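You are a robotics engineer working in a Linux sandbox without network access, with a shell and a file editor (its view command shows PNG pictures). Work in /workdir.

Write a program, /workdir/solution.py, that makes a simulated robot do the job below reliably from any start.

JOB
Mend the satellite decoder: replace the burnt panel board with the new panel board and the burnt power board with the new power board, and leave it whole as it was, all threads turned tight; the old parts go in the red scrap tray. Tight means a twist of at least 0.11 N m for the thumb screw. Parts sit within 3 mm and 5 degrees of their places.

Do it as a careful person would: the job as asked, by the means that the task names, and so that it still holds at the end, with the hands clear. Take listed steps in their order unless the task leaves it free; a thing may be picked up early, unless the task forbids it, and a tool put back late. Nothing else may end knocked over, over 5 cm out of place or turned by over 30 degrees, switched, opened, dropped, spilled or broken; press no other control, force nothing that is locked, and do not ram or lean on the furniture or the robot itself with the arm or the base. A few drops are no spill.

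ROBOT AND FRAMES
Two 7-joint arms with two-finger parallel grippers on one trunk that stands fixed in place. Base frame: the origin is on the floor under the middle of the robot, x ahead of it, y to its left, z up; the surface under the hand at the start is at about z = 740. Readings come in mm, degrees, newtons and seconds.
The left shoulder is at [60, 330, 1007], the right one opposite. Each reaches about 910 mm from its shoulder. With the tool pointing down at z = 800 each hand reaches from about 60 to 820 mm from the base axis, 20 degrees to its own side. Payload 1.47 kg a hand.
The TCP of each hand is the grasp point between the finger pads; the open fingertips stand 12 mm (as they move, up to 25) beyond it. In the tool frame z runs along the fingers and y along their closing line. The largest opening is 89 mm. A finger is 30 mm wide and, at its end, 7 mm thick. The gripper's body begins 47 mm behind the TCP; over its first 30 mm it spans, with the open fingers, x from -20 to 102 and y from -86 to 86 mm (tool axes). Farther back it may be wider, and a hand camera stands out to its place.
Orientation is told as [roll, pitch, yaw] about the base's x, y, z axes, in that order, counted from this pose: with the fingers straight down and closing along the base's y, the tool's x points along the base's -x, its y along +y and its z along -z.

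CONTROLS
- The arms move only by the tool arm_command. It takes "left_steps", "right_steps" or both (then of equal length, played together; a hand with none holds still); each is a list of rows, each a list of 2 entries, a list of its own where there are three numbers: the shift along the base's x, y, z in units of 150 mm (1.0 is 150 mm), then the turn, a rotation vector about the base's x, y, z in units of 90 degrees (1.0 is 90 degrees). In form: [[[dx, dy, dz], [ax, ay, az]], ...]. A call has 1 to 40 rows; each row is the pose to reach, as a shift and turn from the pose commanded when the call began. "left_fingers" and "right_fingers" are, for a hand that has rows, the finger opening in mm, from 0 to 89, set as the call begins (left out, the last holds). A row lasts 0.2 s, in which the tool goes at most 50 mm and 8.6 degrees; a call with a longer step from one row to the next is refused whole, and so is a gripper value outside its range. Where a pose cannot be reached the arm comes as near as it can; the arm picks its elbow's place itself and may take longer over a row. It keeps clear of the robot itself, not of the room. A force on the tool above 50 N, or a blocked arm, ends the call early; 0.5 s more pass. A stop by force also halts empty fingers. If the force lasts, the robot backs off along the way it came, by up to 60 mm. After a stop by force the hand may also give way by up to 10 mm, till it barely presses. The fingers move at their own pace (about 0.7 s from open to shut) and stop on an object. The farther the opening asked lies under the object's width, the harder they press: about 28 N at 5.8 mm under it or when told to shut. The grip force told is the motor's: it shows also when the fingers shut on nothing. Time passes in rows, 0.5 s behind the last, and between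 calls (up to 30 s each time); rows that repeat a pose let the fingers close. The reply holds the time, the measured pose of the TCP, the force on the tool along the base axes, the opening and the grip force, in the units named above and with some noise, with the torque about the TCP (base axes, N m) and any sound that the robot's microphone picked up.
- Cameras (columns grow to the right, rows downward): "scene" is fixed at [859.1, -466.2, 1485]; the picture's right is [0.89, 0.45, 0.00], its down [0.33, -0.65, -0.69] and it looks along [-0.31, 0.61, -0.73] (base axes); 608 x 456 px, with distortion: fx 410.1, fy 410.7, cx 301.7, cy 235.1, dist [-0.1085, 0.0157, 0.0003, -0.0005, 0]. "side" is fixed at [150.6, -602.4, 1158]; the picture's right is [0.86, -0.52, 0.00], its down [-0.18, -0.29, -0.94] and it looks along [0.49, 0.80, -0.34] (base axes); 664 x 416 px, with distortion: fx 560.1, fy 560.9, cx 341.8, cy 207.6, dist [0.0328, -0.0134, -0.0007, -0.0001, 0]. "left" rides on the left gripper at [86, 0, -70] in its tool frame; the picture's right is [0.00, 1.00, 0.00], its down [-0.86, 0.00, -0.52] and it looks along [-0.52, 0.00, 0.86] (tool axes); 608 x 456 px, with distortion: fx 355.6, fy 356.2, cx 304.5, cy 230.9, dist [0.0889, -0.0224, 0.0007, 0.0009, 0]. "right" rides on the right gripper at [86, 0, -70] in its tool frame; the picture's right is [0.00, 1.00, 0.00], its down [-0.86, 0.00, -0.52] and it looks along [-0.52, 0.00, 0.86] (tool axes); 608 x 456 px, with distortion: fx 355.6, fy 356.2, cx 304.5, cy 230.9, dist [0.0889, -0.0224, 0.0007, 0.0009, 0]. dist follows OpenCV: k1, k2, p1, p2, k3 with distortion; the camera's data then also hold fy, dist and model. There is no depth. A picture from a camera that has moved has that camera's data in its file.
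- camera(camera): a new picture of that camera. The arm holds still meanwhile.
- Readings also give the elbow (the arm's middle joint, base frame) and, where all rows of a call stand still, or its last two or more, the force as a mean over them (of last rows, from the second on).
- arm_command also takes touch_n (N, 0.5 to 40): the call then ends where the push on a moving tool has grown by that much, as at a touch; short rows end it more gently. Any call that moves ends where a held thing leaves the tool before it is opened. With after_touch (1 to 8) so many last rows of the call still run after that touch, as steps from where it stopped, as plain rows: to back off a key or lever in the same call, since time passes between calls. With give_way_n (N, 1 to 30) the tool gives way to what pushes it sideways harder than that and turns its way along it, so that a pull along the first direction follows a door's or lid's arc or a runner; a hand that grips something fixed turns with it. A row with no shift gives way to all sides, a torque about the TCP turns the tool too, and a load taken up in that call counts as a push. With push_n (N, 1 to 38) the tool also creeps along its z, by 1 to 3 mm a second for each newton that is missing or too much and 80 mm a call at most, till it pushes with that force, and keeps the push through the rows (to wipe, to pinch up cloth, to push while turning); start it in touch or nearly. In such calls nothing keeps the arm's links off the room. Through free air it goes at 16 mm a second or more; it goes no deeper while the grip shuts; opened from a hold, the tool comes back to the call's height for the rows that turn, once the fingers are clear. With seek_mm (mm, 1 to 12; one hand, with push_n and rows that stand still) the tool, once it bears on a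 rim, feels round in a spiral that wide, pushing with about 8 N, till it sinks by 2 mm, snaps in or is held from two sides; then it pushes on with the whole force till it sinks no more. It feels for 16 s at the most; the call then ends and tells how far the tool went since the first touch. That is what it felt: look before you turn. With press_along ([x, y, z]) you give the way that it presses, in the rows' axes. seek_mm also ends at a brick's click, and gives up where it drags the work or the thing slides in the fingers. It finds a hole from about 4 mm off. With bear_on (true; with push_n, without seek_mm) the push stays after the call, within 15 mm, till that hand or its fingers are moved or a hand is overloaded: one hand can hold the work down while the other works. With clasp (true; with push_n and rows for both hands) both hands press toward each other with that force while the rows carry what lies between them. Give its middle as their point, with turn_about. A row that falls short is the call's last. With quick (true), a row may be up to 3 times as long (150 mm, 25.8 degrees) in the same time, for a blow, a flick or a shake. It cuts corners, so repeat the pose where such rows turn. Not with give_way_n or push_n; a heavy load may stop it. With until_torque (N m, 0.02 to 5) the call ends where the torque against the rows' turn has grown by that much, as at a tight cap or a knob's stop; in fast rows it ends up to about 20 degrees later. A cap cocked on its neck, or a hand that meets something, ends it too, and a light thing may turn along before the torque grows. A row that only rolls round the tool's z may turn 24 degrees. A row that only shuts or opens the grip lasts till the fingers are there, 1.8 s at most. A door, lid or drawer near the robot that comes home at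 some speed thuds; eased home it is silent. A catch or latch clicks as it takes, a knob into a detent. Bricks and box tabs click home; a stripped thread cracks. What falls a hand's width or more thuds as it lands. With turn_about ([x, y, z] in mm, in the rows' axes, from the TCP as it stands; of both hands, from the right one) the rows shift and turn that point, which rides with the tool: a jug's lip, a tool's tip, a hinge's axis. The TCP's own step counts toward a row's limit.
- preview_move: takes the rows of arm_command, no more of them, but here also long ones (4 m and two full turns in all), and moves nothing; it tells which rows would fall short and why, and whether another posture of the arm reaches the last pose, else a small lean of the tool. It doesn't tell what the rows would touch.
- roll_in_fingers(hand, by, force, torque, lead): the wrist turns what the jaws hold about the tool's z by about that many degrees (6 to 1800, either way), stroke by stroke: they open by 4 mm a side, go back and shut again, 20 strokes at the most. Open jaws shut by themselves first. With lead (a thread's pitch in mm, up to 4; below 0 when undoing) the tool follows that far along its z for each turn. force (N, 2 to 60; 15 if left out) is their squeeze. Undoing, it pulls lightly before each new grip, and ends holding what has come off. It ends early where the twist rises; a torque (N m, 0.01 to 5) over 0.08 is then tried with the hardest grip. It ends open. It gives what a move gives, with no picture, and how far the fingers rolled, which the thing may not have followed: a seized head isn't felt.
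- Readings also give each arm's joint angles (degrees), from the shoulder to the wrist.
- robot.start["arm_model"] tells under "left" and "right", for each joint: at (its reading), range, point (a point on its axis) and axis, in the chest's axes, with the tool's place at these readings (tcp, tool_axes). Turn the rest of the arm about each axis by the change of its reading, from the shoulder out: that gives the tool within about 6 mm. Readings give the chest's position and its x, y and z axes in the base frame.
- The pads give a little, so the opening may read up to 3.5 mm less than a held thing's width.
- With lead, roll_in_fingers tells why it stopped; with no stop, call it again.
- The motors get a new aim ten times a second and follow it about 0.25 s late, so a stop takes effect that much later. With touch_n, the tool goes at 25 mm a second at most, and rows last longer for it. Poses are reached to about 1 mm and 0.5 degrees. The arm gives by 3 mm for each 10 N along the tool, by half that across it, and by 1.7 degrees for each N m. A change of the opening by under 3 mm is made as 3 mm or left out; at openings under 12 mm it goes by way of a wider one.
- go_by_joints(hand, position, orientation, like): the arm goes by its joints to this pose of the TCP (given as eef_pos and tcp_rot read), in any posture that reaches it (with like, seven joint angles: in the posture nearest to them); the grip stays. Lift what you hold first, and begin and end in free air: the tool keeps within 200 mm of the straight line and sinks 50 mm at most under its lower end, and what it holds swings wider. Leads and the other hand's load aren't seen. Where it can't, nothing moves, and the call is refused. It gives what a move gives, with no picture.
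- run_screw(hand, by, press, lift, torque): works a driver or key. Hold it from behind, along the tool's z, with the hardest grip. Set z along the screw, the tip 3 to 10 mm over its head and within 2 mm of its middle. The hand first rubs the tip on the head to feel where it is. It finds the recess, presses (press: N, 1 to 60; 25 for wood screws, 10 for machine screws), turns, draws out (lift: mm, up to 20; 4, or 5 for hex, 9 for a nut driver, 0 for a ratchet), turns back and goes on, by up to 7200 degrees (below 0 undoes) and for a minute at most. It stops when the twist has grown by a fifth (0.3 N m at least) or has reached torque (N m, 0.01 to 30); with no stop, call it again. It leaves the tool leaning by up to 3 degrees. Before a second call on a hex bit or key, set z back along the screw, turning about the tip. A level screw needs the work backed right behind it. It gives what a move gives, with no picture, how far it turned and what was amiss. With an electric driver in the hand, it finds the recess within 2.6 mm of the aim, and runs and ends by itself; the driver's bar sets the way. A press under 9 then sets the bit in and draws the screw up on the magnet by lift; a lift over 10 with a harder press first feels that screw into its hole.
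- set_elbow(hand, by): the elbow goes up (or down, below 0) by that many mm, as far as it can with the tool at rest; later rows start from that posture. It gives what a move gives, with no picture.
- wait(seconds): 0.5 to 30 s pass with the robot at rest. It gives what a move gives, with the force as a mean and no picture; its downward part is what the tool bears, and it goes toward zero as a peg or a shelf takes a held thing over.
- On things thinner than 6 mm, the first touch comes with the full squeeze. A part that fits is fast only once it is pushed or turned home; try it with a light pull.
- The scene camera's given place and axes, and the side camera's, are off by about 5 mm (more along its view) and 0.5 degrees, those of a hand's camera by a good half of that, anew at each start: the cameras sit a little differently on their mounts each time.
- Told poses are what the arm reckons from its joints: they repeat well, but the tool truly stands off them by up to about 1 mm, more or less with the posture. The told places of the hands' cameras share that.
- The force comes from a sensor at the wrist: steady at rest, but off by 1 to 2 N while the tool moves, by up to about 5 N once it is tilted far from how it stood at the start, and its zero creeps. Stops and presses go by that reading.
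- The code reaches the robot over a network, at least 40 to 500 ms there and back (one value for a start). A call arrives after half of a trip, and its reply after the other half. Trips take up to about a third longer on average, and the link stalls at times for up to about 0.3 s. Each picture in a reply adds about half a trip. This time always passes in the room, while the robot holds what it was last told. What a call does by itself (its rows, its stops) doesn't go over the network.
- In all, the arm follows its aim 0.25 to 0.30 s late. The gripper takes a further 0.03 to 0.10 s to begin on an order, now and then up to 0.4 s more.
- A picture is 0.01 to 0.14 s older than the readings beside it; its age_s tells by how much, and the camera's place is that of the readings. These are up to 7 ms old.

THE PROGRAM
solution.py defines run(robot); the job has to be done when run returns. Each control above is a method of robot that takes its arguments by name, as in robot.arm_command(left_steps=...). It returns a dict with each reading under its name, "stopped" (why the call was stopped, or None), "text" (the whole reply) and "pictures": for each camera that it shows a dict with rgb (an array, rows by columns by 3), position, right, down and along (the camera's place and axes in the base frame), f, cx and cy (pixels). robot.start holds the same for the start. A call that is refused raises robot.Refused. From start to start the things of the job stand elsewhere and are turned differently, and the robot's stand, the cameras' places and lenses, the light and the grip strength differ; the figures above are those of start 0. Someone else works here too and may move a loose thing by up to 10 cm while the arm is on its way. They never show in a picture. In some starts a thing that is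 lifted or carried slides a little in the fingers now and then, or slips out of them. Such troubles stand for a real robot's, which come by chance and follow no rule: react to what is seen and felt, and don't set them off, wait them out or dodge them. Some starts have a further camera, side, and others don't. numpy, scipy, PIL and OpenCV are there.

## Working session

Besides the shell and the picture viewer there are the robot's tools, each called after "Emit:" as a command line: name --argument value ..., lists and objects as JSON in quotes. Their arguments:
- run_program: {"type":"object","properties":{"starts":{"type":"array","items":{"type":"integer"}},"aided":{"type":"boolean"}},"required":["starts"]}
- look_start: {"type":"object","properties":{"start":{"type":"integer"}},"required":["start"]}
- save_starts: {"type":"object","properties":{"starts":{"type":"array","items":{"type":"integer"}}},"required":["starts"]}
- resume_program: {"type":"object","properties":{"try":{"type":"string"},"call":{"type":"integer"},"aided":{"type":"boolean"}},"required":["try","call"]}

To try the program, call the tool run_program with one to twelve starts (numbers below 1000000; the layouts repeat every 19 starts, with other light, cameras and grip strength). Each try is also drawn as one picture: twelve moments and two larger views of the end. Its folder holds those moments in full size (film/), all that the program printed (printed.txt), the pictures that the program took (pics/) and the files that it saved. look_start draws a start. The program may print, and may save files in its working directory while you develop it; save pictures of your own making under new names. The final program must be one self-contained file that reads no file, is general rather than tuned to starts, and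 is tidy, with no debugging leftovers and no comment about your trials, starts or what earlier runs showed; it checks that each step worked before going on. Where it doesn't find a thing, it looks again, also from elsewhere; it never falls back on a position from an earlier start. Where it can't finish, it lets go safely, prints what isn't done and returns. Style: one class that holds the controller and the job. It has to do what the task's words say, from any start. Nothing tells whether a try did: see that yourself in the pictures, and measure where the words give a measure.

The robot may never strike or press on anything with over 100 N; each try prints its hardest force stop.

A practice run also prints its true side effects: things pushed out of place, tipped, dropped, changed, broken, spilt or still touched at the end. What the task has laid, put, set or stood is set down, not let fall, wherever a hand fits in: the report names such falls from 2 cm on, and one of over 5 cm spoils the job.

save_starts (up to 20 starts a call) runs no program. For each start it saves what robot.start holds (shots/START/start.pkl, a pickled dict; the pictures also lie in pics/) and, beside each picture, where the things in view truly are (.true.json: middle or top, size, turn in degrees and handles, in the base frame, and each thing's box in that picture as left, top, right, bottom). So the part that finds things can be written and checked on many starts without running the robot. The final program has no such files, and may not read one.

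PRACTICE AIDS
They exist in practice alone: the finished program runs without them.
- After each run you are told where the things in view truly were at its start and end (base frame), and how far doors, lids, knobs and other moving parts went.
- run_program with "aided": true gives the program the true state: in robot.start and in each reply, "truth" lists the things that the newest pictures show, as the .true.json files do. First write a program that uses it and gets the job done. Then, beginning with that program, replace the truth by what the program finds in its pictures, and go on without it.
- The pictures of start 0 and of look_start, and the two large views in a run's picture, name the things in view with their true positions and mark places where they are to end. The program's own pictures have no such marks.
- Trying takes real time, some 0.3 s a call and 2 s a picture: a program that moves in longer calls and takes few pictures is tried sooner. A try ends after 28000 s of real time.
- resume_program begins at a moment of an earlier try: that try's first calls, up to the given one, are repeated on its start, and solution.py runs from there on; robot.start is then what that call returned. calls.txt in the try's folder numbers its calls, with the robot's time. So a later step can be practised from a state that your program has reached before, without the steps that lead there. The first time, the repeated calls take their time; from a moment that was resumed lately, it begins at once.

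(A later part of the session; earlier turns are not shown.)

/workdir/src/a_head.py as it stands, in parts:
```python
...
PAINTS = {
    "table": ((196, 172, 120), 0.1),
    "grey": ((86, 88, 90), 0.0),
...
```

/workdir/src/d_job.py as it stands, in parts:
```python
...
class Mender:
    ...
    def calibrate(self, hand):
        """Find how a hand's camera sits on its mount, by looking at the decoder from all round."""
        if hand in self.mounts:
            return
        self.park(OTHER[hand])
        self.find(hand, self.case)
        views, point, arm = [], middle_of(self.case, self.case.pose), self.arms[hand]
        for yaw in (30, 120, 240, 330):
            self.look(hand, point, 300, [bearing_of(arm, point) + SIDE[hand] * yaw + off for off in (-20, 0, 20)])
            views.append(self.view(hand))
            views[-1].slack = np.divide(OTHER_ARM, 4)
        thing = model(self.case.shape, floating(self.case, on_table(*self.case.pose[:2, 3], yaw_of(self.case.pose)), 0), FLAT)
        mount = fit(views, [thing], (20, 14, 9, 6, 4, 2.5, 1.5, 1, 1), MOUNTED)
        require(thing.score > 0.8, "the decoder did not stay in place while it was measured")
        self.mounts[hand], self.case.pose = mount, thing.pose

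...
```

```bash
cd /workdir && cat build.py dev/wrap.py dev/show.py dev/vt.py dev/u.py
```

```text
"""build.py final | dev [troubles=N] [last=K] [resume=RUN:CALL]"""
import sys,glob,base64,pickle,zlib
src=''.join(open(f).read() for f in sorted(glob.glob('/workdir/src/*.py')))
if sys.argv[1]=='dev':
    o=dict(a.split('=') for a in sys.argv[2:]); st=None; first=0
    if 'resume' in o:
        r,first=o['resume'].split(':'); s=pickle.loads(zlib.decompress(open(f'/workdir/runs/{r}/state_{first}.pkl','rb').read()))
        for p in s['parts']: p.view=None
        s['reading']={k:v for k,v in s['reading'].items() if k not in('pictures','truth')}
        st=base64.b64encode(zlib.compress(pickle.dumps(s))).decode()
    src+=f"\nTROUBLES, LAST, FIRST = {o.get('troubles',99)}, {o.get('last')}, {first}\nSTATE = {st!r}\n"+open('/workdir/dev/wrap.py').read()
    if 'extra' in o: src+=open(o['extra']).read()
compile(src,'solution.py','exec'); open('/workdir/solution.py','w').write(src)


# ======================= development wrapper =======================
import pickle, sys, base64, zlib, traceback
np.set_printoptions(precision=1, suppress=True, linewidth=200)
LOG = open("log.txt", "w")
def log(*a): print(*a, file=LOG, flush=True)
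def desc(P): return f"{P[:3,3]} yaw {yaw_of(P):.1f} tilt {turn_of(turn(z=-yaw_of(P))@P)[:2]}"
def stack():
    f = sys._getframe(2); n = []
    while f and f.f_code.co_name != 'attempt':
        if f.f_code.co_name not in ('command', 'follow'): n.append(f.f_code.co_name)
        f = f.f_back
    return '>'.join(n[::-1][-3:])
class Spy:
    def __init__(s, r): s.r = r; s.start = r.start; s.Refused = r.Refused; s.n = FIRST; s.truth = {}
    def __getattr__(s, name):
        def call(**a):
            try: o = getattr(s.r, name)(**a)
            except s.Refused as e: s.n += 1; log(s.n, stack(), 'REFUSED', e); raise
            s.n += 1
            if name == 'camera': log(s.n, 'pic', a['camera'])
            else:
                h = a.get('hand') or ('left' if 'left_steps' in a else 'right')
                extra = [l for l in o['text'].split('\n') if not l.startswith(('left_', 'right_', 'chest', 'clock', 'left joints', 'right joints', 'stopped', 'stops so'))]
                st = (o['stopped'] or '').replace('the force on the tool changed by as much as was asked', 'TOUCH')
                log(s.n, f"t{o['clock']:.0f}", stack(), h[0], *o[h+'_eef_pos'], '|', *np.round(o[h+'_tcp_rot']).astype(int), 'F', *o[h+'_wrist_force'], 'Tz', o[h+'_wrist_torque'][2], 'w', o[h+'_grip_width'], round(o[h+'_grasp_force']), 'q', round(o[h+'_joint angles'][2]), round(o[h+'_joint angles'][6]), 'TOUCH' if 'TOUCH' in st else st[:200], *extra)
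            t = o.get('truth') or []
            seen = {}
            for x in (t['things'] if isinstance(t, dict) else t):
                if x.get('centre'): seen.setdefault(x['name'], []).append((*x['centre'], x.get('yaw'), x.get('tilt')))
            for k, v in seen.items():
                if not set(v) <= s.truth.get(k, set()): log('      T', k, v); s.truth[k] = set(v)
            return o
        return call
def keep(kind, views, things):
    vs = [SimpleNamespace(**{**vars(v), 'image': np.clip(v.image, 0, 255).astype(np.uint8), 'open': v.open > .5}) for v in views]
    open(f'f_{SPY.n:03d}.pkl', 'wb').write(zlib.compress(pickle.dumps((kind, vs, things)), 1))
_fit, _recognise = fit, recognise
def fit(views, things, *a):
    before = [t.pose.copy() for t in things]; eyes = [v.eye.copy() for v in views]
    m = _fit(views, things, *a); who = sys._getframe(1).f_code.co_name
    if who != 'recognise':
        for t, b in zip(things, before):
            t.before = b
            if len(t.shape.points): d = inverse(b) @ t.pose; log('   fit', who, f'{t.score:.2f}', desc(t.pose), 'moved', d[:3, 3], turn_of(d))
        for v, e in zip(views, eyes): v.before = e
        if who == 'calibrate': log('   mount', m[:3, 3], turn_of(m) * 10)
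        if who == 'measure': log('   rel', desc(inverse(things[1].pose) @ things[0].pose))
        keep(who, views, things)
    return m
def recognise(view, item, poses, *a):
    t = _recognise(view, item, poses, *a)
    log('   recognise', item.name, len(poses), t and (f'{t.score:.2f} {speckle(view, item, t.pose):.2f} ' + desc(t.pose)))
    keep(item.name, [view], [t] if t else []); return t
class Stop(Exception): pass
class Dev(Mender):
    first = troubles = 0
    def steps(s): return super().steps()[s.first:LAST]
    def attempt(s, name, *a):
        names = [x[0] for x in Mender.steps(s)]
        if name in names[:-1]:
            st = {k: v for k, v in vars(s).items() if k != 'robot'}; st['first'] = names.index(name); st['troubles'] = 0
            open(f'state_{SPY.n}.pkl', 'wb').write(zlib.compress(pickle.dumps(st), 1))
        log('=====', name, SPY.n)
        def action(*b):
            try: a[0](*b)
            except Exception as e: log('!!!!!', SPY.n, repr(e)); raise
        ok = super().attempt(name, action, *a[1:])
        s.troubles += not ok
        if s.troubles > TROUBLES: raise Stop
        return ok
def run(robot):
    global SPY
    SPY = Spy(robot)
    if STATE:
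        m = Dev.__new__(Dev); vars(m).update(pickle.loads(zlib.decompress(base64.b64decode(STATE)))); m.robot = SPY
        fresh = Mender.__new__(Mender); arm_of_ = globals()['arm_of']; globals()['arm_of'] = lambda *a: None; Mender.__init__(fresh, SPY)
        for k, v in vars(fresh).items(): vars(m).setdefault(k, v)
        for old, new in zip(m.parts, fresh.parts):
            for k, v in vars(new).items():
                if k not in vars(old) or k not in ('pose', 'view', 'inside', 'grip', 'in_hand') and not (k == 'shape' and old is m.case): setattr(old, k, v)
    else: m = Dev(SPY)
    try: m.mend()
    except Stop: print('stopped')
    except Exception: print(traceback.format_exc()[-700:])
    print('clock', m.reading['clock'], 'calls', SPY.n)
from vt import *
import zlib
def getf(run,n):
    kind,V,T=pickle.loads(zlib.decompress(open(f'/workdir/runs/{run}/f_{int(n):03d}.pkl','rb').read()))
    for v in V: v.image=v.image.astype(np.float32); v.open=v.open.astype(np.float32)
    return kind,V,T
if __name__=='__main__':
    ims=[];L=[]
    for a in sys.argv[1:]:
        if 'start' in a: run=a; continue
        kind,V,T=getf(run,a)
        for v in V: ims.append(draw(v,T)); L.append(f'{run} {a} {kind} '+' '.join(f'{t.score:.2f}' for t in T))
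    sheet(ims,3 if len(ims)!=4 and len(ims)>2 else 2,'a',L)
import sys,pickle,glob,time
exec(open('/workdir/src/a_head.py').read()+open('/workdir/src/b_vision.py').read()+open('/workdir/src/c_arm.py').read())
from u import load,sheet
np.set_printoptions(precision=2,suppress=True,linewidth=170)
MOUNT=np.eye(4); MOUNT[:3,3]=86.3,0,-70; a=np.radians(31.1); MOUNT[:3,:3]=np.c_[[0,1,0],[-np.cos(a),0,-np.sin(a)],[-np.sin(a),0,np.cos(a)]]
MR=shift(-0.77,1.02,2.73)@turn(-0.16,0.03,-0.07)
def gains_of(rgbs):
    px=np.concatenate([cv2.blur(r,(5,5))[::6,::6].reshape(-1,3) for r in rgbs]).astype(float)+1
    ok=(px[:,0]>1.15*px[:,2])&(px[:,0]<1.6*px[:,1])&(px[:,0]>.95*px[:,1])&(px.max(1)<250); px=px[ok]; px=px[px[:,1]>=np.median(px[:,1])]
    g=np.array(PAINTS['table'][0])/np.median(px/px[:,1:2],0); return g/g[1]
def mk(p,opening,corr=np.eye(4),gains=None,slack=FIXED):
    v=view_of(p,gains_of([p['rgb']]) if gains is None else gains,corr,opening); v.slack=slack; v.tool=v.eye@inverse(corr)@inverse(CAMERA); return v
def thing(s,pose,slack=(20,20,2,.3,.3,10)): return model(s,pose,slack,pose)
def draw(v,things,k=1,reach=1):
    im=(255*(np.clip(v.image[:,:,::-1],0,255)/255)**.75*(.6+.4*v.open[...,None])).astype(np.uint8); im=cv2.resize(im,None,fx=k,fy=k,interpolation=cv2.INTER_CUBIC)
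    for t in things:
        e=outline(v,t,things)
        if not len(e.points): continue
        g,_,f,_=edge_gaps(v,t.pose,e,reach); px=project(v,apply(t.pose,e.points))[0]
        for q,gg,ff in zip(px,g,f): cv2.circle(im,tuple(np.round((q+.5)*k-.5).astype(int).tolist()),1,(0,0,255) if not ff else (0,255,0) if abs(gg)<.5 else (0,255,255) if abs(gg)<1.2 else (255,0,255),-1)
    return im
def desc(P): return f"{P[:3,3]} yaw {yaw_of(P):.2f} tilt {turn_of(turn(z=-yaw_of(P))@P)[:2]}"
def edge_report(views,t,things):
    R={}
    for i,v in enumerate(views):
        e=outline(v,t,things)
        if not len(e.points): continue
        g,s,f,_=edge_gaps(v,t.pose,e,1.5); s=s@t.pose[:3,:3]
        for p,w,gg,ss,ff,fine in zip(e.points,e.ways,g,s,f,e.fine):
            if not ff or fine: continue
            ax=np.abs(w).argmax(); key=tuple('*' if j==ax else round(float(p[j]),1) for j in range(3))
            R.setdefault(key,{}).setdefault(i,[]).append((gg,ss))
    for key,d in R.items():
        out=[];A=[];b=[]
        for i,l in d.items():
            if len(l)<4: continue
            ss=np.mean([x[1] for x in l],0); ss[key.index('*')]=0; gg=np.median([x[0] for x in l]); j=1 if key[0]=='*' else 0; n=length(ss)*np.sign(ss[j])
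            out.append(f'{i}:{gg/n:+.2f}'); A.append(ss/n); b.append(gg/n)
        if out: A=np.array(A); print(key,np.linalg.solve(A.T@A+np.diag([.02,.02,.15]),A.T@np.array(b)),' '.join(out))
import cv2,numpy as np,pickle,glob,json,os
if os.path.exists('/workdir/v/a.png'): os.remove('/workdir/v/a.png')
def load(run,name):
    f=(glob.glob(f'/workdir/runs/{run}/p_{name}.pkl') or glob.glob(f'/workdir/runs/{run}_*/p_{name}.pkl'))[0]
    return pickle.load(open(f,'rb'))
def bgr(p): return np.ascontiguousarray(p['rgb'][:,:,::-1])
def sheet(ims,cols,out,labels=None):
    H=max(i.shape[0] for i in ims); W=max(i.shape[1] for i in ims)
    rows=(len(ims)+cols-1)//cols
    S=np.zeros((rows*H,cols*W,3),np.uint8)
    for k,i in enumerate(ims):
        if i.ndim==2: i=cv2.cvtColor(i,cv2.COLOR_GRAY2BGR)
        i=i.copy()
        if labels: cv2.putText(i,str(labels[k]),(3,14),0,0.5,(0,255,255),1)
        S[k//cols*H:k//cols*H+i.shape[0],k%cols*W:k%cols*W+i.shape[1]]=i
    cv2.imwrite('/workdir/v/'+out+'.png',S)
def proj(p,X):
    X=np.asarray(X,float); d=X-np.array(p['position'])
    z=d@np.array(p['along']); x=d@np.array(p['right'])/z; y=d@np.array(p['down'])/z
    k1,k2,p1,p2,k3=p['dist']; r=np.minimum(x*x+y*y,2.0); g=1+k1*r+k2*r*r+k3*r**3
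    return np.stack([p['f']*(x*g+2*p1*x*y+p2*(r+2*x*x))+p['cx'],p['fy']*(y*g+p1*(r+2*y*y)+2*p2*x*y)+p['cy']],-1)
def ray(p,uv):
    K=np.array([[p['f'],0,p['cx']],[0,p['fy'],p['cy']],[0,0,1]])
    n=cv2.undistortPoints(np.asarray(uv,float).reshape(-1,1,2),K,np.array(p['dist'],float)).reshape(-1,2)
    return n[:,:1]*np.array(p['right'])+n[:,1:]*np.array(p['down'])+np.array(p['along'])
def onz(p,uv,z):
    r=ray(p,uv); o=np.array(p['position']); return o+r*((z-o[2])/r[:,2:])
def ortho(p,c,yaw,w,h,res):
    """plan view; picture right = local x, picture up = local y"""
    a=np.radians(yaw); ex=np.array([np.cos(a),np.sin(a),0]); ey=np.array([-np.sin(a),np.cos(a),0])
    return plane(p,c,ex,ey,w,h,res)
def plane(p,c,ex,ey,w,h,res):
    u,v=np.meshgrid((np.arange(int(w*res))+.5)/res-w/2,h/2-(np.arange(int(h*res))+.5)/res)
    m=proj(p,np.array(c,float)+u[...,None]*ex+v[...,None]*ey).astype(np.float32)
    return cv2.remap(bgr(p),m[...,0],m[...,1],cv2.INTER_CUBIC)
def grid(im,w,h,res,step=10,c0=(0,0)):
    im=im.copy()
    for x in range(-1000,1000,step):
        for y in range(-1000,1000,step):
            u=int((x-c0[0]+w/2)*res); v=int((h/2-y+c0[1])*res)
            if 0<=u<im.shape[1] and 0<=v<im.shape[0]:
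                cv2.circle(im,(u,v),1,(255,0,255) if x and y else (255,255,0),-1)
                if v<step*res: cv2.putText(im,str(x),(u-10,10),0,0.35,(0,255,255),1)
                if u<step*res: cv2.putText(im,str(y),(0,v+4),0,0.35,(0,255,255),1)
    return im
def loadpic(f):
    p=json.load(open(f[:-4]+'.json')); p={k:(np.array(v) if isinstance(v,list) else v) for k,v in p.items()}; p['rgb']=cv2.imread(f)[:,:,::-1].copy(); return p
def tri(obs):
    A=np.zeros((3,3));b=np.zeros(3)
    for p,uv in obs:
        r=ray(p,uv)[0]; r/=np.linalg.norm(r); M=np.eye(3)-np.outer(r,r); A+=M; b+=M@p['position']
    return np.linalg.solve(A,b)
```

```bash
cd /workdir && sed -i 's/"table": ((196, 172, 120), 0.1)/"table": ((196, 172, 120), 0.03)/' src/a_head.py && sed -i 's/require(thing.score > 0.8, "the decoder did not/require(thing.score > 0.75, "the decoder did not/' src/d_job.py && python build.py dev troubles=0 && nproc && free -g
```

```text
2
               total        used        free      shared  buff/cache   available
Mem:               3           0           3           0           0           3
Swap:              0           0           0
```

Emit:
run_program --starts '[0,3,5,18]' --aided true

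```text
start 0: the program ran to its end; ended at 386 s after 179 calls; force stops 0; side effects: none; picture: runs/017_start0/film.png
truly, at the start (base frame, mm): decoder base middle [670.0, 196.0, 763.0], turned -86.0 degrees; new power board middle [433.0, 212.0, 752.0], turned 124.0 degrees; new panel board middle [549.0, 444.0, 744.0], turned 152.0 degrees; vented cover middle [670.0, 196.0, 774.0], turned -86.0 degrees; thumb screw middle [721.0, 297.0, 789.0], turned -86.0 degrees; thumb screw middle [733.0, 101.0, 789.0], turned -86.0 degrees; red scrap tray top [653.0, -124.0, 744.0], turned -168.0 degrees; scrap tray middle [653.0, -124.0, 754.0], turned -168.0 degrees
truly, at the end (base frame, mm): decoder base middle [422.0, -23.0, 763.0], turned -90.0 degrees; new power board middle [433.0, 212.0, 752.0], turned 124.0 degrees; new panel board middle [371.0, -23.0, 765.0], turned -90.0 degrees; vented cover middle [348.0, -332.0, 764.0], turned -90.0 degrees; link plug middle [481.0, -240.0, 745.0], turned -90.0 degrees; thumb screw middle [404.0, -234.0, 779.0], turned -52.0 degrees; thumb screw middle [403.0, -430.0, 779.0], turned -49.0 degrees; burnt panel board middle [643.0, -178.0, 748.0], turned 12.0 degrees; burnt power board middle [438.0, 33.0, 766.0], turned -90.0 degrees; red scrap tray top [653.0, -124.0, 744.0], turned -168.0 degrees; scrap tray middle [653.0, -124.0, 754.0], turned -168.0 degrees; decoder leaflet middle [901.0, 85.0, 873.0], turned -83.0 degrees
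Trying to fit the new panel board: the new panel board does not sit right
stopped
clock 385.6 calls 179

start 3: the program ran to its end; ended at 404 s after 177 calls; force stops 0; side effects: sat panel is still touched; picture: runs/017_start3/film.png
truly, at the start (base frame, mm): decoder base middle [556.0, -96.0, 763.0], turned -20.0 degrees; new power board middle [669.0, 104.0, 752.0], turned -152.0 degrees; new panel board middle [554.0, 94.0, 744.0], turned -135.0 degrees; vented cover middle [557.0, -96.0, 774.0], turned -20.0 degrees; thumb screw middle [484.0, -9.0, 789.0], turned -20.0 degrees; thumb screw middle [668.0, -75.0, 789.0], turned -20.0 degrees; red scrap tray top [700.0, -360.0, 744.0], turned -90.0 degrees; scrap tray middle [700.0, -360.0, 754.0], turned -90.0 degrees; decoder leaflet middle [842.0, 68.0, 873.0], turned -89.0 degrees
truly, at the end (base frame, mm): decoder base middle [397.0, -20.0, 763.0], turned -90.0 degrees; new power board middle [669.0, 104.0, 752.0], turned -152.0 degrees; new panel board middle [346.0, -19.0, 780.0], turned -90.0 degrees; vented cover middle [347.0, -331.0, 764.0], turned -90.0 degrees; link plug middle [482.0, -240.0, 745.0], turned -90.0 degrees; thumb screw middle [404.0, -233.0, 779.0], turned -53.0 degrees; thumb screw middle [404.0, -429.0, 779.0], turned -48.0 degrees; burnt panel board middle [651.0, -340.0, 748.0], turned -91.0 degrees; burnt power board middle [414.0, 35.0, 766.0], turned -90.0 degrees; red scrap tray top [700.0, -360.0, 744.0], turned -90.0 degrees; decoder leaflet middle [842.0, 68.0, 873.0], turned -89.0 degrees
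Trying to fit the new panel board: the part is not where it should be
stopped
clock 403.2 calls 177

start 5: the program ran to its end; ended at 352 s after 156 calls; force stops 0; side effects: sat panel is still touched; picture: runs/017_start5/film.png
truly, at the start (base frame, mm): decoder base middle [567.0, 70.0, 763.0], turned -141.0 degrees; new power board middle [337.0, 192.0, 752.0], turned -149.0 degrees; new panel board middle [636.0, 350.0, 744.0], turned 27.0 degrees; vented cover middle [568.0, 70.0, 774.0], turned -141.0 degrees; thumb screw middle [680.0, 88.0, 789.0], turned -141.0 degrees; thumb screw middle [528.0, -36.0, 789.0], turned -141.0 degrees; red scrap tray top [650.0, -260.0, 744.0], turned -90.0 degrees
truly, at the end (base frame, mm): decoder base middle [452.0, -21.0, 763.0], turned -89.0 degrees; new power board middle [337.0, 192.0, 752.0], turned -149.0 degrees; new panel board middle [420.0, 166.0, 810.0], turned -30.0 degrees; vented cover middle [348.0, -331.0, 764.0], turned -90.0 degrees; link plug middle [481.0, -239.0, 745.0], turned -90.0 degrees; thumb screw middle [406.0, -234.0, 779.0], turned -52.0 degrees; thumb screw middle [406.0, -429.0, 779.0], turned -50.0 degrees; burnt panel board middle [600.0, -281.0, 748.0], turned -91.0 degrees; burnt power board middle [468.0, 35.0, 766.0], turned -90.0 degrees; red scrap tray top [650.0, -260.0, 744.0], turned -90.0 degrees
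Trying to fit the new panel board: the new panel board has shifted in the fingers
stopped
clock 351.8 calls 156

start 18: the program ran to its end; ended at 351 s after 155 calls; force stops 0; side effects: sat panel is still touched; picture: runs/017_start18/film.png
truly, at the start (base frame, mm): decoder base middle [581.0, -36.0, 763.0], turned -39.0 degrees; new power board middle [688.0, 138.0, 752.0], turned -179.0 degrees; new panel board middle [500.0, 295.0, 744.0], turned 134.0 degrees; vented cover middle [581.0, -36.0, 774.0], turned -39.0 degrees; thumb screw middle [541.0, 70.0, 789.0], turned -39.0 degrees; thumb screw middle [693.0, -53.0, 789.0], turned -39.0 degrees; red scrap tray top [750.0, -360.0, 744.0], turned -90.0 degrees
truly, at the end (base frame, mm): decoder base middle [451.0, -23.0, 763.0], turned -90.0 degrees; new power board middle [688.0, 138.0, 752.0], turned -179.0 degrees; new panel board middle [417.0, 169.0, 811.0], turned -60.0 degrees; vented cover middle [348.0, -329.0, 764.0], turned -90.0 degrees; link plug middle [482.0, -239.0, 745.0], turned -90.0 degrees; thumb screw middle [404.0, -232.0, 779.0], turned -51.0 degrees; thumb screw middle [404.0, -427.0, 779.0], turned -49.0 degrees; burnt panel board middle [708.0, -340.0, 748.0], turned -92.0 degrees; burnt power board middle [467.0, 33.0, 766.0], turned -90.0 degrees; red scrap tray top [750.0, -360.0, 744.0], turned -90.0 degrees
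Trying to fit the new panel board: the new panel board has shifted in the fingers
stopped
clock 350.9 calls 155
```

```bash
cd /workdir && sed -n '/===== take the cover/,$p' runs/017_start0/log.txt | grep -v "stroke" | cut -c1-190
```

```text
===== take the cover off 41
42 t70 unscrew>reach_screw>travel r 477.9 76.5 944.9 | 0 0 64 F -0.1 -0.3 -0.3 Tz 0.02 w 88.8 0 q 0 160 
43 pic right
   fit confirm 1.00 [420.4 -22.2 739.8] yaw -89.5 tilt [-0.  -0.1] moved [ 0.3  0.7 -0.2] [-0.  -0.1  0.1]
44 t72 unscrew>reach_screw>move r 478.9 76.4 839.0 | 0 0 64 F 0.4 -0.2 -0.1 Tz 0.01 w 27.6 0 q -1 160 
45 t74 unscrew>reach_screw>feel r 478.2 76.2 814.1 | 0 0 64 F 0.4 -0.1 -0.1 Tz 0.01 w 27.6 0 q 0 159 
      T thumb screw [(479.0, 76.0, 790.0, -131.0, 0), (479.0, -120.0, 789.0, -90.0, 0)]
      T thumb screw [(479.0, 76.0, 791.0, -171.0, 0), (479.0, -120.0, 789.0, -90.0, 0)]
      T decoder base [(421.0, -22.0, 763.0, -90.0, 0)]
      T thumb screw [(479.0, 76.0, 791.0, 149.0, 0), (479.0, -120.0, 789.0, -90.0, 0)]
      T thumb screw [(478.0, 76.0, 792.0, 108.0, 0), (479.0, -119.0, 789.0, -90.0, 0)]
      T thumb screw [(478.0, 76.0, 792.0, 108.0, 0), (479.0, -120.0, 789.0, -90.0, 0)]
      T thumb screw [(478.0, 76.0, 793.0, 68.0, 0), (479.0, -120.0, 789.0, -90.0, 0)]
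      T thumb screw [(479.0, 76.0, 793.0, 68.0, 0), (479.0, -120.0, 789.0, -90.0, 0)]
      T decoder base [(422.0, -22.0, 763.0, -90.0, 0)]
      T thumb screw [(479.0, 76.0, 793.0, 28.0, 0), (479.0, -120.0, 789.0, -90.0, 0)]
      T decoder base [(421.0, -22.0, 763.0, -90.0, 0)]
      T thumb screw [(479.0, 76.0, 794.0, -12.0, 0), (479.0, -120.0, 789.0, -90.0, 0)]
      T thumb screw [(479.0, 76.0, 794.0, -13.0, 0), (479.0, -120.0, 789.0, -90.0, 0)]
      T thumb screw [(478.0, 76.0, 794.0, -52.0, 1), (479.0, -120.0, 789.0, -90.0, 0)]
61 t144 take_cover_off>unscrew>set_fingers r 478.2 76.2 815.6 | 0 -1 24 F -0.1 0.1 0.2 Tz 0.0 w 28.0 0 q 56 -132 
      T thumb screw [(478.0, 76.0, 794.0, -52.0, 0), (479.0, -120.0, 789.0, -90.0, 0)]
62 t145 travel>rise>move r 477.9 76.1 889.3 | 0 0 24 F 0.1 -0.1 -0.2 Tz 0.0 w 28.0 0 q 61 -136 
63 t152 unscrew>reach_screw>travel r 480.3 -119.6 944.7 | 0 0 46 F -0.3 0.1 -0.2 Tz 0.01 w 28.0 0 q 12 160 
64 pic right
   fit confirm 1.00 [419.2 -22.5 740.3] yaw -89.5 tilt [-0.  0.] moved [ 0.3 -1.2  0.4] [-0.   0.1  0. ]
65 t153 unscrew>reach_screw>move r 478.7 -119.6 839.5 | 0 0 47 F -0.1 0.1 0.1 Tz 0.0 w 28.0 0 q 11 162 
66 t156 unscrew>reach_screw>feel r 479.5 -119.8 815.5 | 0 0 46 F -0.3 0.0 0.2 Tz 0.01 w 28.0 0 q 11 163 
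      T decoder base [(421.0, -23.0, 763.0, -90.0, 0)]
      T vented cover [(422.0, -23.0, 774.0, -90.0, 1)]
      T thumb screw [(478.0, 75.0, 794.0, -52.0, 0), (479.0, -120.0, 790.0, -129.0, 0)]
      T decoder base [(422.0, -23.0, 763.0, -90.0, 0)]
      T thumb screw [(479.0, 75.0, 794.0, -52.0, 0), (479.0, -121.0, 791.0, -169.0, 0)]
      T decoder base [(421.0, -23.0, 763.0, -90.0, 0)]
      T thumb screw [(479.0, 75.0, 794.0, -52.0, 0), (479.0, -121.0, 791.0, 150.0, 0)]
      T thumb screw [(479.0, 75.0, 794.0, -52.0, 0), (479.0, -121.0, 792.0, 110.0, 0)]
      T decoder base [(422.0, -23.0, 763.0, -90.0, 0)]
      T thumb screw [(479.0, 75.0, 794.0, -52.0, 0), (479.0, -121.0, 793.0, 71.0, 0)]
      T thumb screw [(478.0, 75.0, 794.0, -52.0, 0), (479.0, -121.0, 793.0, 30.0, 0)]
      T decoder base [(421.0, -23.0, 763.0, -90.0, 0)]
      T decoder base [(422.0, -23.0, 763.0, -90.0, 0)]
      T thumb screw [(478.0, 75.0, 794.0, -52.0, 0), (479.0, -121.0, 794.0, -9.0, 0)]
      T thumb screw [(478.0, 75.0, 794.0, -52.0, 0), (479.0, -121.0, 795.0, -49.0, 1)]
82 t225 take_cover_off>unscrew>set_fingers r 479.1 -120.4 816.4 | 0 0 7 F -0.1 0.3 -0.2 Tz 0.0 w 28.4 0 q 55 -140 
      T thumb screw [(478.0, 75.0, 794.0, -52.0, 0), (479.0, -121.0, 794.0, -48.0, 0)]
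83 t226 travel>rise>move r 479.0 -120.1 889.9 | 0 0 7 F 0.4 0.0 -0.3 Tz 0.0 w 28.4 0 q 66 -149 
84 t229 take_cover_off>pick>travel r 420.2 -22.9 913.6 | 0 0 -90 F -0.2 0.3 -0.1 Tz 0.01 w 28.4 0 q 3 -50 
85 pic right
   fit confirm 1.00 [419.6 -22.5 740.1] yaw -89.8 tilt [0.  0.1] moved [ 0.1  0.3 -0.1] [ 0.   0.1 -0.3]
86 t231 take_cover_off>pick>move r 419.0 -22.7 845.0 | 0 0 -90 F 0.1 0.2 -0.3 Tz 0.0 w 64.4 0 q 3 -49 
87 t234 take_cover_off>pick>feel r 419.7 -22.4 812.7 | 0 0 -90 F -0.2 0.5 -0.2 Tz 0.0 w 64.4 0 q 3 -49 
88 t235 pick>take_hold>set_fingers r 419.8 -22.6 812.9 | 0 0 -90 F 0.1 -0.2 -0.1 Tz 0.0 w 40.0 28 q 3 -48 
      T vented cover [(423.0, -23.0, 773.0, -90.0, 1)]
89 t237 action>take_cover_off>move r 420.0 -22.2 821.0 | 0 0 -90 F 0.2 0.1 -2.8 Tz 0.0 w 40.0 28 q 4 -49 
      T vented cover [(423.0, -23.0, 781.0, -90.0, 1)]
      T thumb screw [(479.0, 75.0, 798.0, -52.0, 1), (479.0, -121.0, 798.0, -49.0, 1)]
90 t238 take_cover_off>take_out>move r 419.8 -22.6 833.3 | 0 0 -90 F 0.1 0.0 -3.0 Tz 0.0 w 40.0 28 q 4 -49 
      T vented cover [(423.0, -23.0, 794.0, -90.0, 1)]
      T thumb screw [(478.0, 75.0, 810.0, -52.0, 1), (479.0, -121.0, 810.0, -49.0, 1)]
91 t240 carry>lift>move r 420.1 -22.7 856.4 | 0 0 -90 F 0.0 0.5 -2.9 Tz -0.01 w 40.0 28 q 4 -50 
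      T vented cover [(423.0, -24.0, 817.0, -89.0, 1)]
      T thumb screw [(478.0, 75.0, 833.0, -52.0, 1), (480.0, -121.0, 833.0, -48.0, 1)]
92 t243 action>take_cover_off>carry r 345.3 -330.0 856.9 | 0 0 -90 F 0.1 0.4 -2.6 Tz 0.01 w 40.0 28 q -19 -80 
      T vented cover [(348.0, -331.0, 818.0, -90.0, 1)]
      T thumb screw [(404.0, -233.0, 834.0, -52.0, 1), (403.0, -429.0, 833.0, -49.0, 1)]
93 t244 take_cover_off>set_down>move r 344.7 -329.4 838.5 | 0 0 -90 F -0.1 0.3 -2.5 Tz 0.01 w 40.0 28 q -20 -81 
      T vented cover [(347.0, -331.0, 799.0, -90.0, 1)]
      T thumb screw [(403.0, -232.0, 815.0, -52.0, 1), (404.0, -428.0, 816.0, -48.0, 1)]
94 t247 take_cover_off>set_down>lower r 345.3 -331.0 803.7 | 0 0 -90 F 0.0 0.4 -2.6 Tz 0.01 w 40.0 28 q -22 -81 TOUCH
      T vented cover [(348.0, -332.0, 765.0, -90.0, 0)]
      T thumb screw [(404.0, -234.0, 780.0, -52.0, 0), (403.0, -430.0, 780.0, -49.0, 0)]
95 t248 set_down>let_go>set_fingers r 345.6 -330.7 803.8 | 0 0 -90 F 0.2 0.3 -0.4 Tz 0.0 w 63.6 0 q -21 -81 
      T vented cover [(348.0, -332.0, 764.0, -90.0, 0)]
      T thumb screw [(404.0, -234.0, 779.0, -52.0, 0), (403.0, -430.0, 779.0, -49.0, 0)]
96 t250 let_go>rise>move r 345.8 -330.6 890.1 | 0 0 -90 F 0.3 0.2 -0.3 Tz 0.0 w 63.6 0 q -18 -80 
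===== pull the link plug 96
97 t251 find>look>travel r 416.0 15.5 1005.1 | 0 0 -90 F 0.2 0.2 -0.4 Tz 0.0 w 63.6 0 q 3 -46 
98 t252 find>look>set_fingers r 417.1 15.0 1004.6 | 0 0 -90 F -0.3 0.2 -0.4 Tz 0.0 w 88.3 0 q 3 -46 
99 pic right
      T link plug [(387.0, -63.0, 773.0, -90.0, 1)]
      T burnt panel board [(370.0, -23.0, 765.0, -90.0, 2)]
      T burnt power board [(438.0, 32.0, 766.0, -90.0, 0)]
   recognise decoder 3 0.95 0.41 [419.5 -23.6 740. ] yaw -89.6 tilt [0. 0.]
100 t256 pull_plug>pick>travel r 396.7 -64.5 898.3 | 0 0 -180 F 0.2 0.5 -0.3 Tz 0.01 w 88.3 0 q 1 38 
101 pic right
   fit confirm 0.95 [419.7 -23.  739.8] yaw -89.6 tilt [-0.  -0.1] moved [-0.5  0.2 -0.2] [-0.  -0.1 -0. ]
102 t258 pull_plug>pick>move r 397.1 -62.6 829.4 | 0 0 -179 F -0.1 0.0 0.2 Tz 0.01 w 35.6 0 q 2 38 
103 t260 pull_plug>pick>feel r 397.2 -62.6 798.3 | 0 0 -180 F -0.2 0.1 -0.3 Tz 0.01 w 35.6 0 q 2 38 
104 t262 pick>take_hold>set_fingers r 397.2 -62.8 798.5 | 0 0 -180 F 0.1 -0.4 -0.2 Tz 0.01 w 23.9 28 q 2 38 
105 t265 action>pull_plug>travel l 436.0 104.9 878.2 | 35 0 -180 F -0.1 -0.2 -0.5 Tz -0.02 w 88.3 0 q 9 -22 
106 t267 action>pull_plug>move l 436.1 48.1 809.9 | 35 0 -180 F -0.1 -0.1 -0.2 Tz -0.01 w 0.0 23 q 14 -29 
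107 t269 action>pull_plug>lower l 436.5 47.9 800.5 | 35 0 -180 F 0.0 0.3 0.1 Tz 0.0 w 0.0 23 q 14 -31 TOUCH
108 t271 action>pull_plug>move l 436.7 47.9 800.3 | 36 0 -180 F -5.1 3.5 13.3 Tz 0.0 w 0.0 22 q 14 -32 
      T burnt power board [(439.0, 31.0, 766.0, -90.0, 0)]
109 t273 pull_plug>take_out>move r 396.6 -62.5 810.6 | 0 0 -180 F 0.2 0.3 -0.4 Tz 0.01 w 23.9 28 q 2 38  heard: pop
      T link plug [(386.0, -63.0, 785.0, -90.0, 1)]
110 t274 action>pull_plug>move l 435.5 94.4 889.5 | 35 0 -180 F -0.1 0.3 -0.4 Tz -0.01 w 0.0 23 q 9 -20 
      T link plug [(387.0, -63.0, 785.0, -90.0, 1)]
      T burnt power board [(438.0, 33.0, 766.0, -90.0, 0)]
111 t277 pull_plug>park>travel l 472.4 392.1 1106.7 | 0 18 45 F 0.1 0.1 -0.2 Tz -0.02 w 0.0 23 q -9 -148 
112 t279 carry>lift>move r 397.4 -63.2 838.4 | 0 0 -180 F 0.3 0.4 -0.2 Tz 0.0 w 23.9 28 q 2 39 
      T link plug [(387.0, -64.0, 812.0, -90.0, 1)]
113 t281 action>pull_plug>carry r 496.1 -240.4 837.9 | 0 0 -180 F -0.4 0.6 -0.2 Tz 0.01 w 23.9 28 q -10 11 
      T link plug [(486.0, -241.0, 812.0, -90.0, 1)]
114 t282 pull_plug>set_down>move r 496.1 -240.3 810.6 | 0 0 -180 F 0.1 0.4 -0.4 Tz 0.01 w 23.9 28 q -9 9 
      T link plug [(486.0, -240.0, 785.0, -90.0, 1)]
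115 t285 pull_plug>set_down>lower r 495.6 -239.5 775.6 | 0 0 -180 F -0.2 0.5 0.0 Tz 0.01 w 23.9 28 q -8 9 TOUCH
      T link plug [(486.0, -240.0, 750.0, -90.0, 1)]
116 t286 set_down>let_go>set_fingers r 495.6 -239.5 775.5 | 0 0 -180 F 0.1 0.6 -0.2 Tz 0.01 w 36.0 0 q -8 9 
      T link plug [(481.0, -240.0, 745.0, -90.0, 21)]
117 t288 let_go>rise>move r 495.9 -239.1 890.1 | 0 0 -180 F 0.0 0.3 -0.3 Tz 0.0 w 36.0 0 q -9 12 
===== put the burnt panel board in the tray 117
118 t290 find>look>travel r 654.3 -88.9 995.2 | 0 0 -90 F -0.1 0.4 -0.2 Tz 0.01 w 36.0 0 q 2 -67 
119 t291 find>look>set_fingers r 654.0 -88.6 994.9 | 0 0 -90 F -0.1 0.3 -0.2 Tz 0.01 w 88.8 0 q 2 -67 
120 pic right
   recognise scrap tray 3 0.93 0.00 [ 651.7 -127.1  736.6] yaw 12.1 tilt [1.4 0. ]
121 t294 scrap>pick>travel r 373.8 -23.5 898.8 | 0 0 -90 F 0.4 0.4 -0.1 Tz 0.0 w 88.8 0 q 3 -46 
122 pic right
   fit confirm 0.97 [419.6 -22.8 740.2] yaw -89.6 tilt [ 0.  -0.1] moved [-0.3 -0.1  0.4] [ 0.1 -0.   0. ]
123 t296 scrap>pick>move r 373.0 -23.0 830.0 | 0 0 -89 F -0.2 0.5 -0.2 Tz 0.0 w 12.5 0 q 4 -46 
124 t299 scrap>pick>feel r 373.9 -23.0 798.6 | 0 0 -90 F -0.1 0.4 0.0 Tz 0.01 w 12.5 0 q 4 -45 
125 t300 pick>take_hold>set_fingers r 374.0 -23.1 798.8 | 0 0 -90 F 0.1 0.3 0.2 Tz 0.0 w 2.4 25 q 4 -45 
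      T burnt panel board [(371.0, -23.0, 765.0, -90.0, 1)]
126 t302 scrap>take_out>move r 373.8 -23.0 811.0 | 0 0 -90 F -0.1 0.7 -0.2 Tz 0.01 w 2.4 25 q 4 -45 
      T burnt panel board [(371.0, -23.0, 777.0, -90.0, 1)]
127 t303 carry>lift>move r 373.6 -22.8 850.0 | 0 0 -90 F 0.0 0.4 -0.7 Tz 0.0 w 2.4 24 q 4 -46 
      T burnt panel board [(371.0, -23.0, 816.0, -90.0, 1)]
128 t307 action>scrap>carry r 637.8 -158.4 849.3 | 1 0 12 F -0.2 0.5 -0.2 Tz 0.01 w 2.4 25 q 4 -175 
      T burnt panel board [(639.0, -161.0, 815.0, 12.0, 1)]
129 pic right
      T burnt panel board [(639.0, -162.0, 816.0, 12.0, 1)]
130 t308 scrap>set_down>move r 637.9 -157.4 826.3 | 1 0 12 F 0.0 0.8 -0.2 Tz 0.0 w 2.4 25 q 5 -175 
      T burnt panel board [(639.0, -160.0, 792.0, 12.0, 1)]
131 t311 scrap>set_down>lower r 638.2 -158.5 791.8 | 1 0 12 F 0.2 0.7 0.2 Tz 0.01 w 2.4 25 q 8 -173 TOUCH
      T burnt panel board [(639.0, -161.0, 758.0, 12.0, 1)]
132 t312 set_down>let_go>set_fingers r 638.2 -158.5 791.8 | 1 0 12 F 0.0 0.5 -0.3 Tz 0.01 w 12.7 0 q 8 -173 
      T burnt panel board [(640.0, -164.0, 757.0, 12.0, 12)]
133 t314 let_go>rise>move r 637.6 -158.2 890.1 | 1 0 12 F -0.1 0.7 -0.3 Tz 0.0 w 12.7 0 q 10 -173 
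      T burnt panel board [(643.0, -178.0, 748.0, 12.0, 90)]
134 t315 find>look>travel r 619.8 -109.2 996.8 | 0 0 -30 F 0.1 0.5 -0.5 Tz 0.01 w 12.7 0 q 2 -128 
135 t317 find>look>set_fingers r 619.9 -109.3 996.8 | 0 0 -30 F 0.1 0.8 -0.6 Tz 0.01 w 88.8 0 q 2 -128 
136 pic right
   recognise scrap tray 2 0.92 0.00 [ 652.2 -124.4  740. ] yaw 12.0 tilt [ 0. -0.]
===== fit the new panel board 136
137 t320 fit_panel>park>travel r 472.2 -390.9 1107.1 | 0 18 -45 F 0.0 0.6 -0.1 Tz 0.03 w 88.8 0 q -9 -149 
138 t322 find>look>travel l 551.4 442.4 895.5 | 0 0 60 F -0.1 0.1 -0.1 Tz 0.0 w 0.0 23 q -2 -133 
139 t323 find>look>set_fingers l 551.3 442.3 895.7 | 0 0 60 F -0.1 0.1 -0.2 Tz -0.01 w 88.8 0 q -2 -133 
140 pic left
   recognise new panel board 4 1.00 0.25 [546.9 444.7 747.8] yaw 152.1 tilt [90. -0.]
141 t331 fit_panel>pick>travel l 507.6 466.1 890.3 | 0 0 -28 F 0.2 -0.2 -0.6 Tz -0.02 w 88.8 0 q -10 134 
142 pic left
   fit confirm 0.89 [546.6 445.6 748. ] yaw 152.2 tilt [90.   0.1] moved [0.7 0.2 0.6] [ 0.   0.1 -0.1]
143 t333 fit_panel>pick>move l 506.4 466.3 798.4 | 0 0 -28 F 0.0 0.2 -0.1 Tz 0.01 w 42.0 0 q -9 132 
144 t335 fit_panel>pick>feel l 506.5 466.2 767.2 | 0 0 -28 F 0.0 0.1 -0.6 Tz 0.0 w 42.0 0 q -9 131 
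145 t337 pick>take_hold>set_fingers l 506.5 466.2 767.4 | 0 0 -28 F -0.1 0.2 -0.3 Tz 0.0 w 28.0 19 q -9 131 
      T new panel board [(549.0, 444.0, 744.0, 153.0, 90)]
146 t338 carry>lift>move l 506.8 466.4 828.4 | 0 0 -28 F -0.1 -0.3 -0.9 Tz -0.01 w 28.0 18 q -10 133 
      T new panel board [(549.0, 445.0, 806.0, 152.0, 90)]
147 t340 travel>rise>move l 506.4 466.4 890.1 | 0 0 -28 F -0.1 -0.2 -0.7 Tz -0.02 w 28.0 19 q -11 134 
      T new panel board [(549.0, 444.0, 867.0, 152.0, 90)]
148 t345 hand_over>carry>travel l 454.7 137.4 910.8 | 45 0 120 F -0.2 -0.1 -0.2 Tz -0.04 w 28.0 18 q 2 -57 
      T new panel board [(417.0, 170.0, 895.0, -60.0, 45)]
149 t346 hand_over>carry>move l 453.4 138.0 825.7 | 45 0 120 F 0.3 0.2 -0.4 Tz -0.03 w 28.0 18 q 2 -61 
      T new panel board [(416.0, 170.0, 810.0, -60.0, 45)]
150 t351 fit_panel>hand_over>travel r 344.4 126.9 899.6 | 45 0 -60 F 1.0 2.3 0.9 Tz -0.14 w 88.8 0 q 1 19 
151 pic right
152 pic left
   fit hand_over 0.88 [419.2 168.7 813.1] yaw -59.3 tilt [44.6 -0.3] moved [ 1.4 -0.1  1.1] [-0.4  0.1  0.9]
153 t353 fit_panel>hand_over>move r 383.2 147.4 855.4 | 45 0 -59 F 0.4 2.5 0.8 Tz -0.2 w 23.7 0 q 0 26 
154 pic right
155 pic left
   fit hand_over 0.67 [418.  171.  812.5] yaw -59.8 tilt [45.  0.] moved [-2.7 -0.3 -0.5] [ 0.4 -0.1 -0.6]
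156 t356 fit_panel>hand_over>feel r 398.0 158.8 836.0 | 45 0 -60 F 0.5 1.9 0.7 Tz -0.14 w 23.7 0 q -3 31 
157 t357 fit_panel>hand_over>set_fingers r 397.8 158.7 835.9 | 45 0 -60 F 0.6 2.1 0.9 Tz -0.21 w 2.4 24 q -3 30 
158 t358 fit_panel>hand_over>set_fingers l 453.4 138.1 826.0 | 45 0 120 F 0.3 0.2 -0.5 Tz -0.04 w 42.0 0 q 2 -61 
159 t360 fit_panel>hand_over>move l 502.6 165.9 882.1 | 45 0 120 F 0.1 -0.1 -0.4 Tz -0.04 w 42.0 0 q 1 -58 
160 t361 travel>rise>move l 502.6 165.8 890.5 | 45 0 120 F 0.1 0.1 -0.3 Tz -0.03 w 42.0 0 q 1 -58 
161 t363 hand_over>park>travel l 472.2 392.6 1107.7 | 0 18 45 F -0.1 -0.4 -0.2 Tz -0.01 w 42.0 0 q 0 -149 
162 t366 fit_panel>seat>carry r 373.4 -23.0 850.0 | 0 0 -90 F -0.1 1.0 -0.1 Tz 0.01 w 2.4 24 q 10 -45 
      T new panel board [(371.0, -22.0, 817.0, -90.0, 1)]
163 t370 seat>look>travel l 500.2 103.7 978.9 | 0 -33 -135 F 0.3 0.3 -0.3 Tz -0.03 w 42.0 0 q 4 53 
164 t372 seat>look>set_fingers l 500.1 103.7 978.8 | 0 -33 -135 F 0.2 0.0 -0.1 Tz -0.04 w 88.8 0 q 4 53 
165 pic right
166 pic left
   fit measure 0.74 [373.9 -21.7 817. ] yaw -89.7 tilt [ 0.5 -0.2] moved [-1.   0.3  0.8] [ 0.3 -0.2 -0.1]
   fit measure 0.98 [419.7 -22.6 740.4] yaw -89.6 tilt [ 0.1 -0.3] moved [-0.2  0.2  0.2] [ 0.  -0.2 -0.1]
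   rel [ -0.7 -45.8  76.7] yaw -0.0 tilt [0.5 0.1]
167 t374 fit_panel>seat>move r 372.8 -24.1 822.5 | 0 0 -90 F -0.1 0.5 -0.4 Tz 0.02 w 2.4 24 q 10 -44 
      T new panel board [(370.0, -23.0, 789.0, -90.0, 0)]
168 pic right
169 pic left
   fit measure 0.66 [373.  -23.5 789.2] yaw -89.6 tilt [0.2 2.5] moved [ 0.3  0.1 -0.6] [0.  2.9 0.1]
   fit measure 0.97 [419.8 -22.4 740.2] yaw -89.6 tilt [-0.  -0.3] moved [-0.2  0.1 -0.2] [-0.1 -0.   0. ]
   rel [  1.  -46.8  49. ] yaw 0.0 tilt [0.2 2.8]
170 t377 fit_panel>seat>lower r 374.4 -21.8 801.2 | -1 -3 -90 F -0.4 0.2 0.2 Tz 0.03 w 2.4 24 q 10 -41 TOUCH
      T new panel board [(371.0, -23.0, 768.0, -90.0, 3)]
171 t379 fit_panel>seat>move r 374.7 -21.1 829.1 | 0 -3 -90 F 0.1 0.4 -0.4 Tz 0.02 w 2.4 25 q 10 -42 
      T new panel board [(371.0, -22.0, 796.0, -90.0, 3)]
172 t380 fit_panel>seat>move r 373.4 -21.5 822.9 | -1 -3 -90 F 0.0 0.5 -0.3 Tz 0.01 w 2.4 24 q 10 -42 
      T new panel board [(370.0, -23.0, 790.0, -90.0, 3)]
173 pic right
174 pic left
   fit measure 0.80 [373.  -22.8 787.6] yaw -89.3 tilt [-0.6 -1.8] moved [ 0.4 -0.4 -2. ] [-0.3 -1.6  0.3]
   fit measure 0.97 [419.6 -22.4 740.2] yaw -89.6 tilt [-0.1 -0.4] moved [-0.1 -0.2 -0. ] [-0. -0. -0.]
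   rel [  0.5 -46.6  47.4] yaw 0.3 tilt [-0.5 -1.4]
175 t383 fit_panel>seat>lower r 374.2 -22.6 799.5 | 0 -1 -90 F -0.1 0.3 0.1 Tz 0.03 w 2.4 24 q 10 -42 TOUCH
      T new panel board [(371.0, -23.0, 766.0, -90.0, 1)]
176 t384 seat>let_go>set_fingers r 374.2 -22.6 799.5 | 0 -1 -90 F -0.1 0.4 0.2 Tz 0.02 w 12.7 0 q 10 -42 
      T new panel board [(371.0, -23.0, 765.0, -90.0, 2)]
177 t386 let_go>rise>move r 373.4 -21.9 890.0 | 0 -1 -90 F -0.5 0.3 -0.1 Tz 0.02 w 12.7 0 q 12 -44 
178 pic right
179 pic left
   fit measure 0.93 [373.3 -26.7 764.4] yaw -89.4 tilt [ 0.5 -0.3] moved [ 3.6 -1.   0.2] [ 0.3  0.  -0.1]
   fit measure 0.97 [420.  -22.9 740.1] yaw -89.8 tilt [-0.  -0.4] moved [ 0.5  0.4 -0. ] [ 0.  -0.  -0.1]
   rel [  3.8 -46.7  24.2] yaw 0.4 tilt [0.5 0.2]
!!!!! 179 RuntimeError('the new panel board does not sit right')
```

```bash
cd /workdir/dev && python show.py 017_start0 155 169 179
```

```text
(no output)
```

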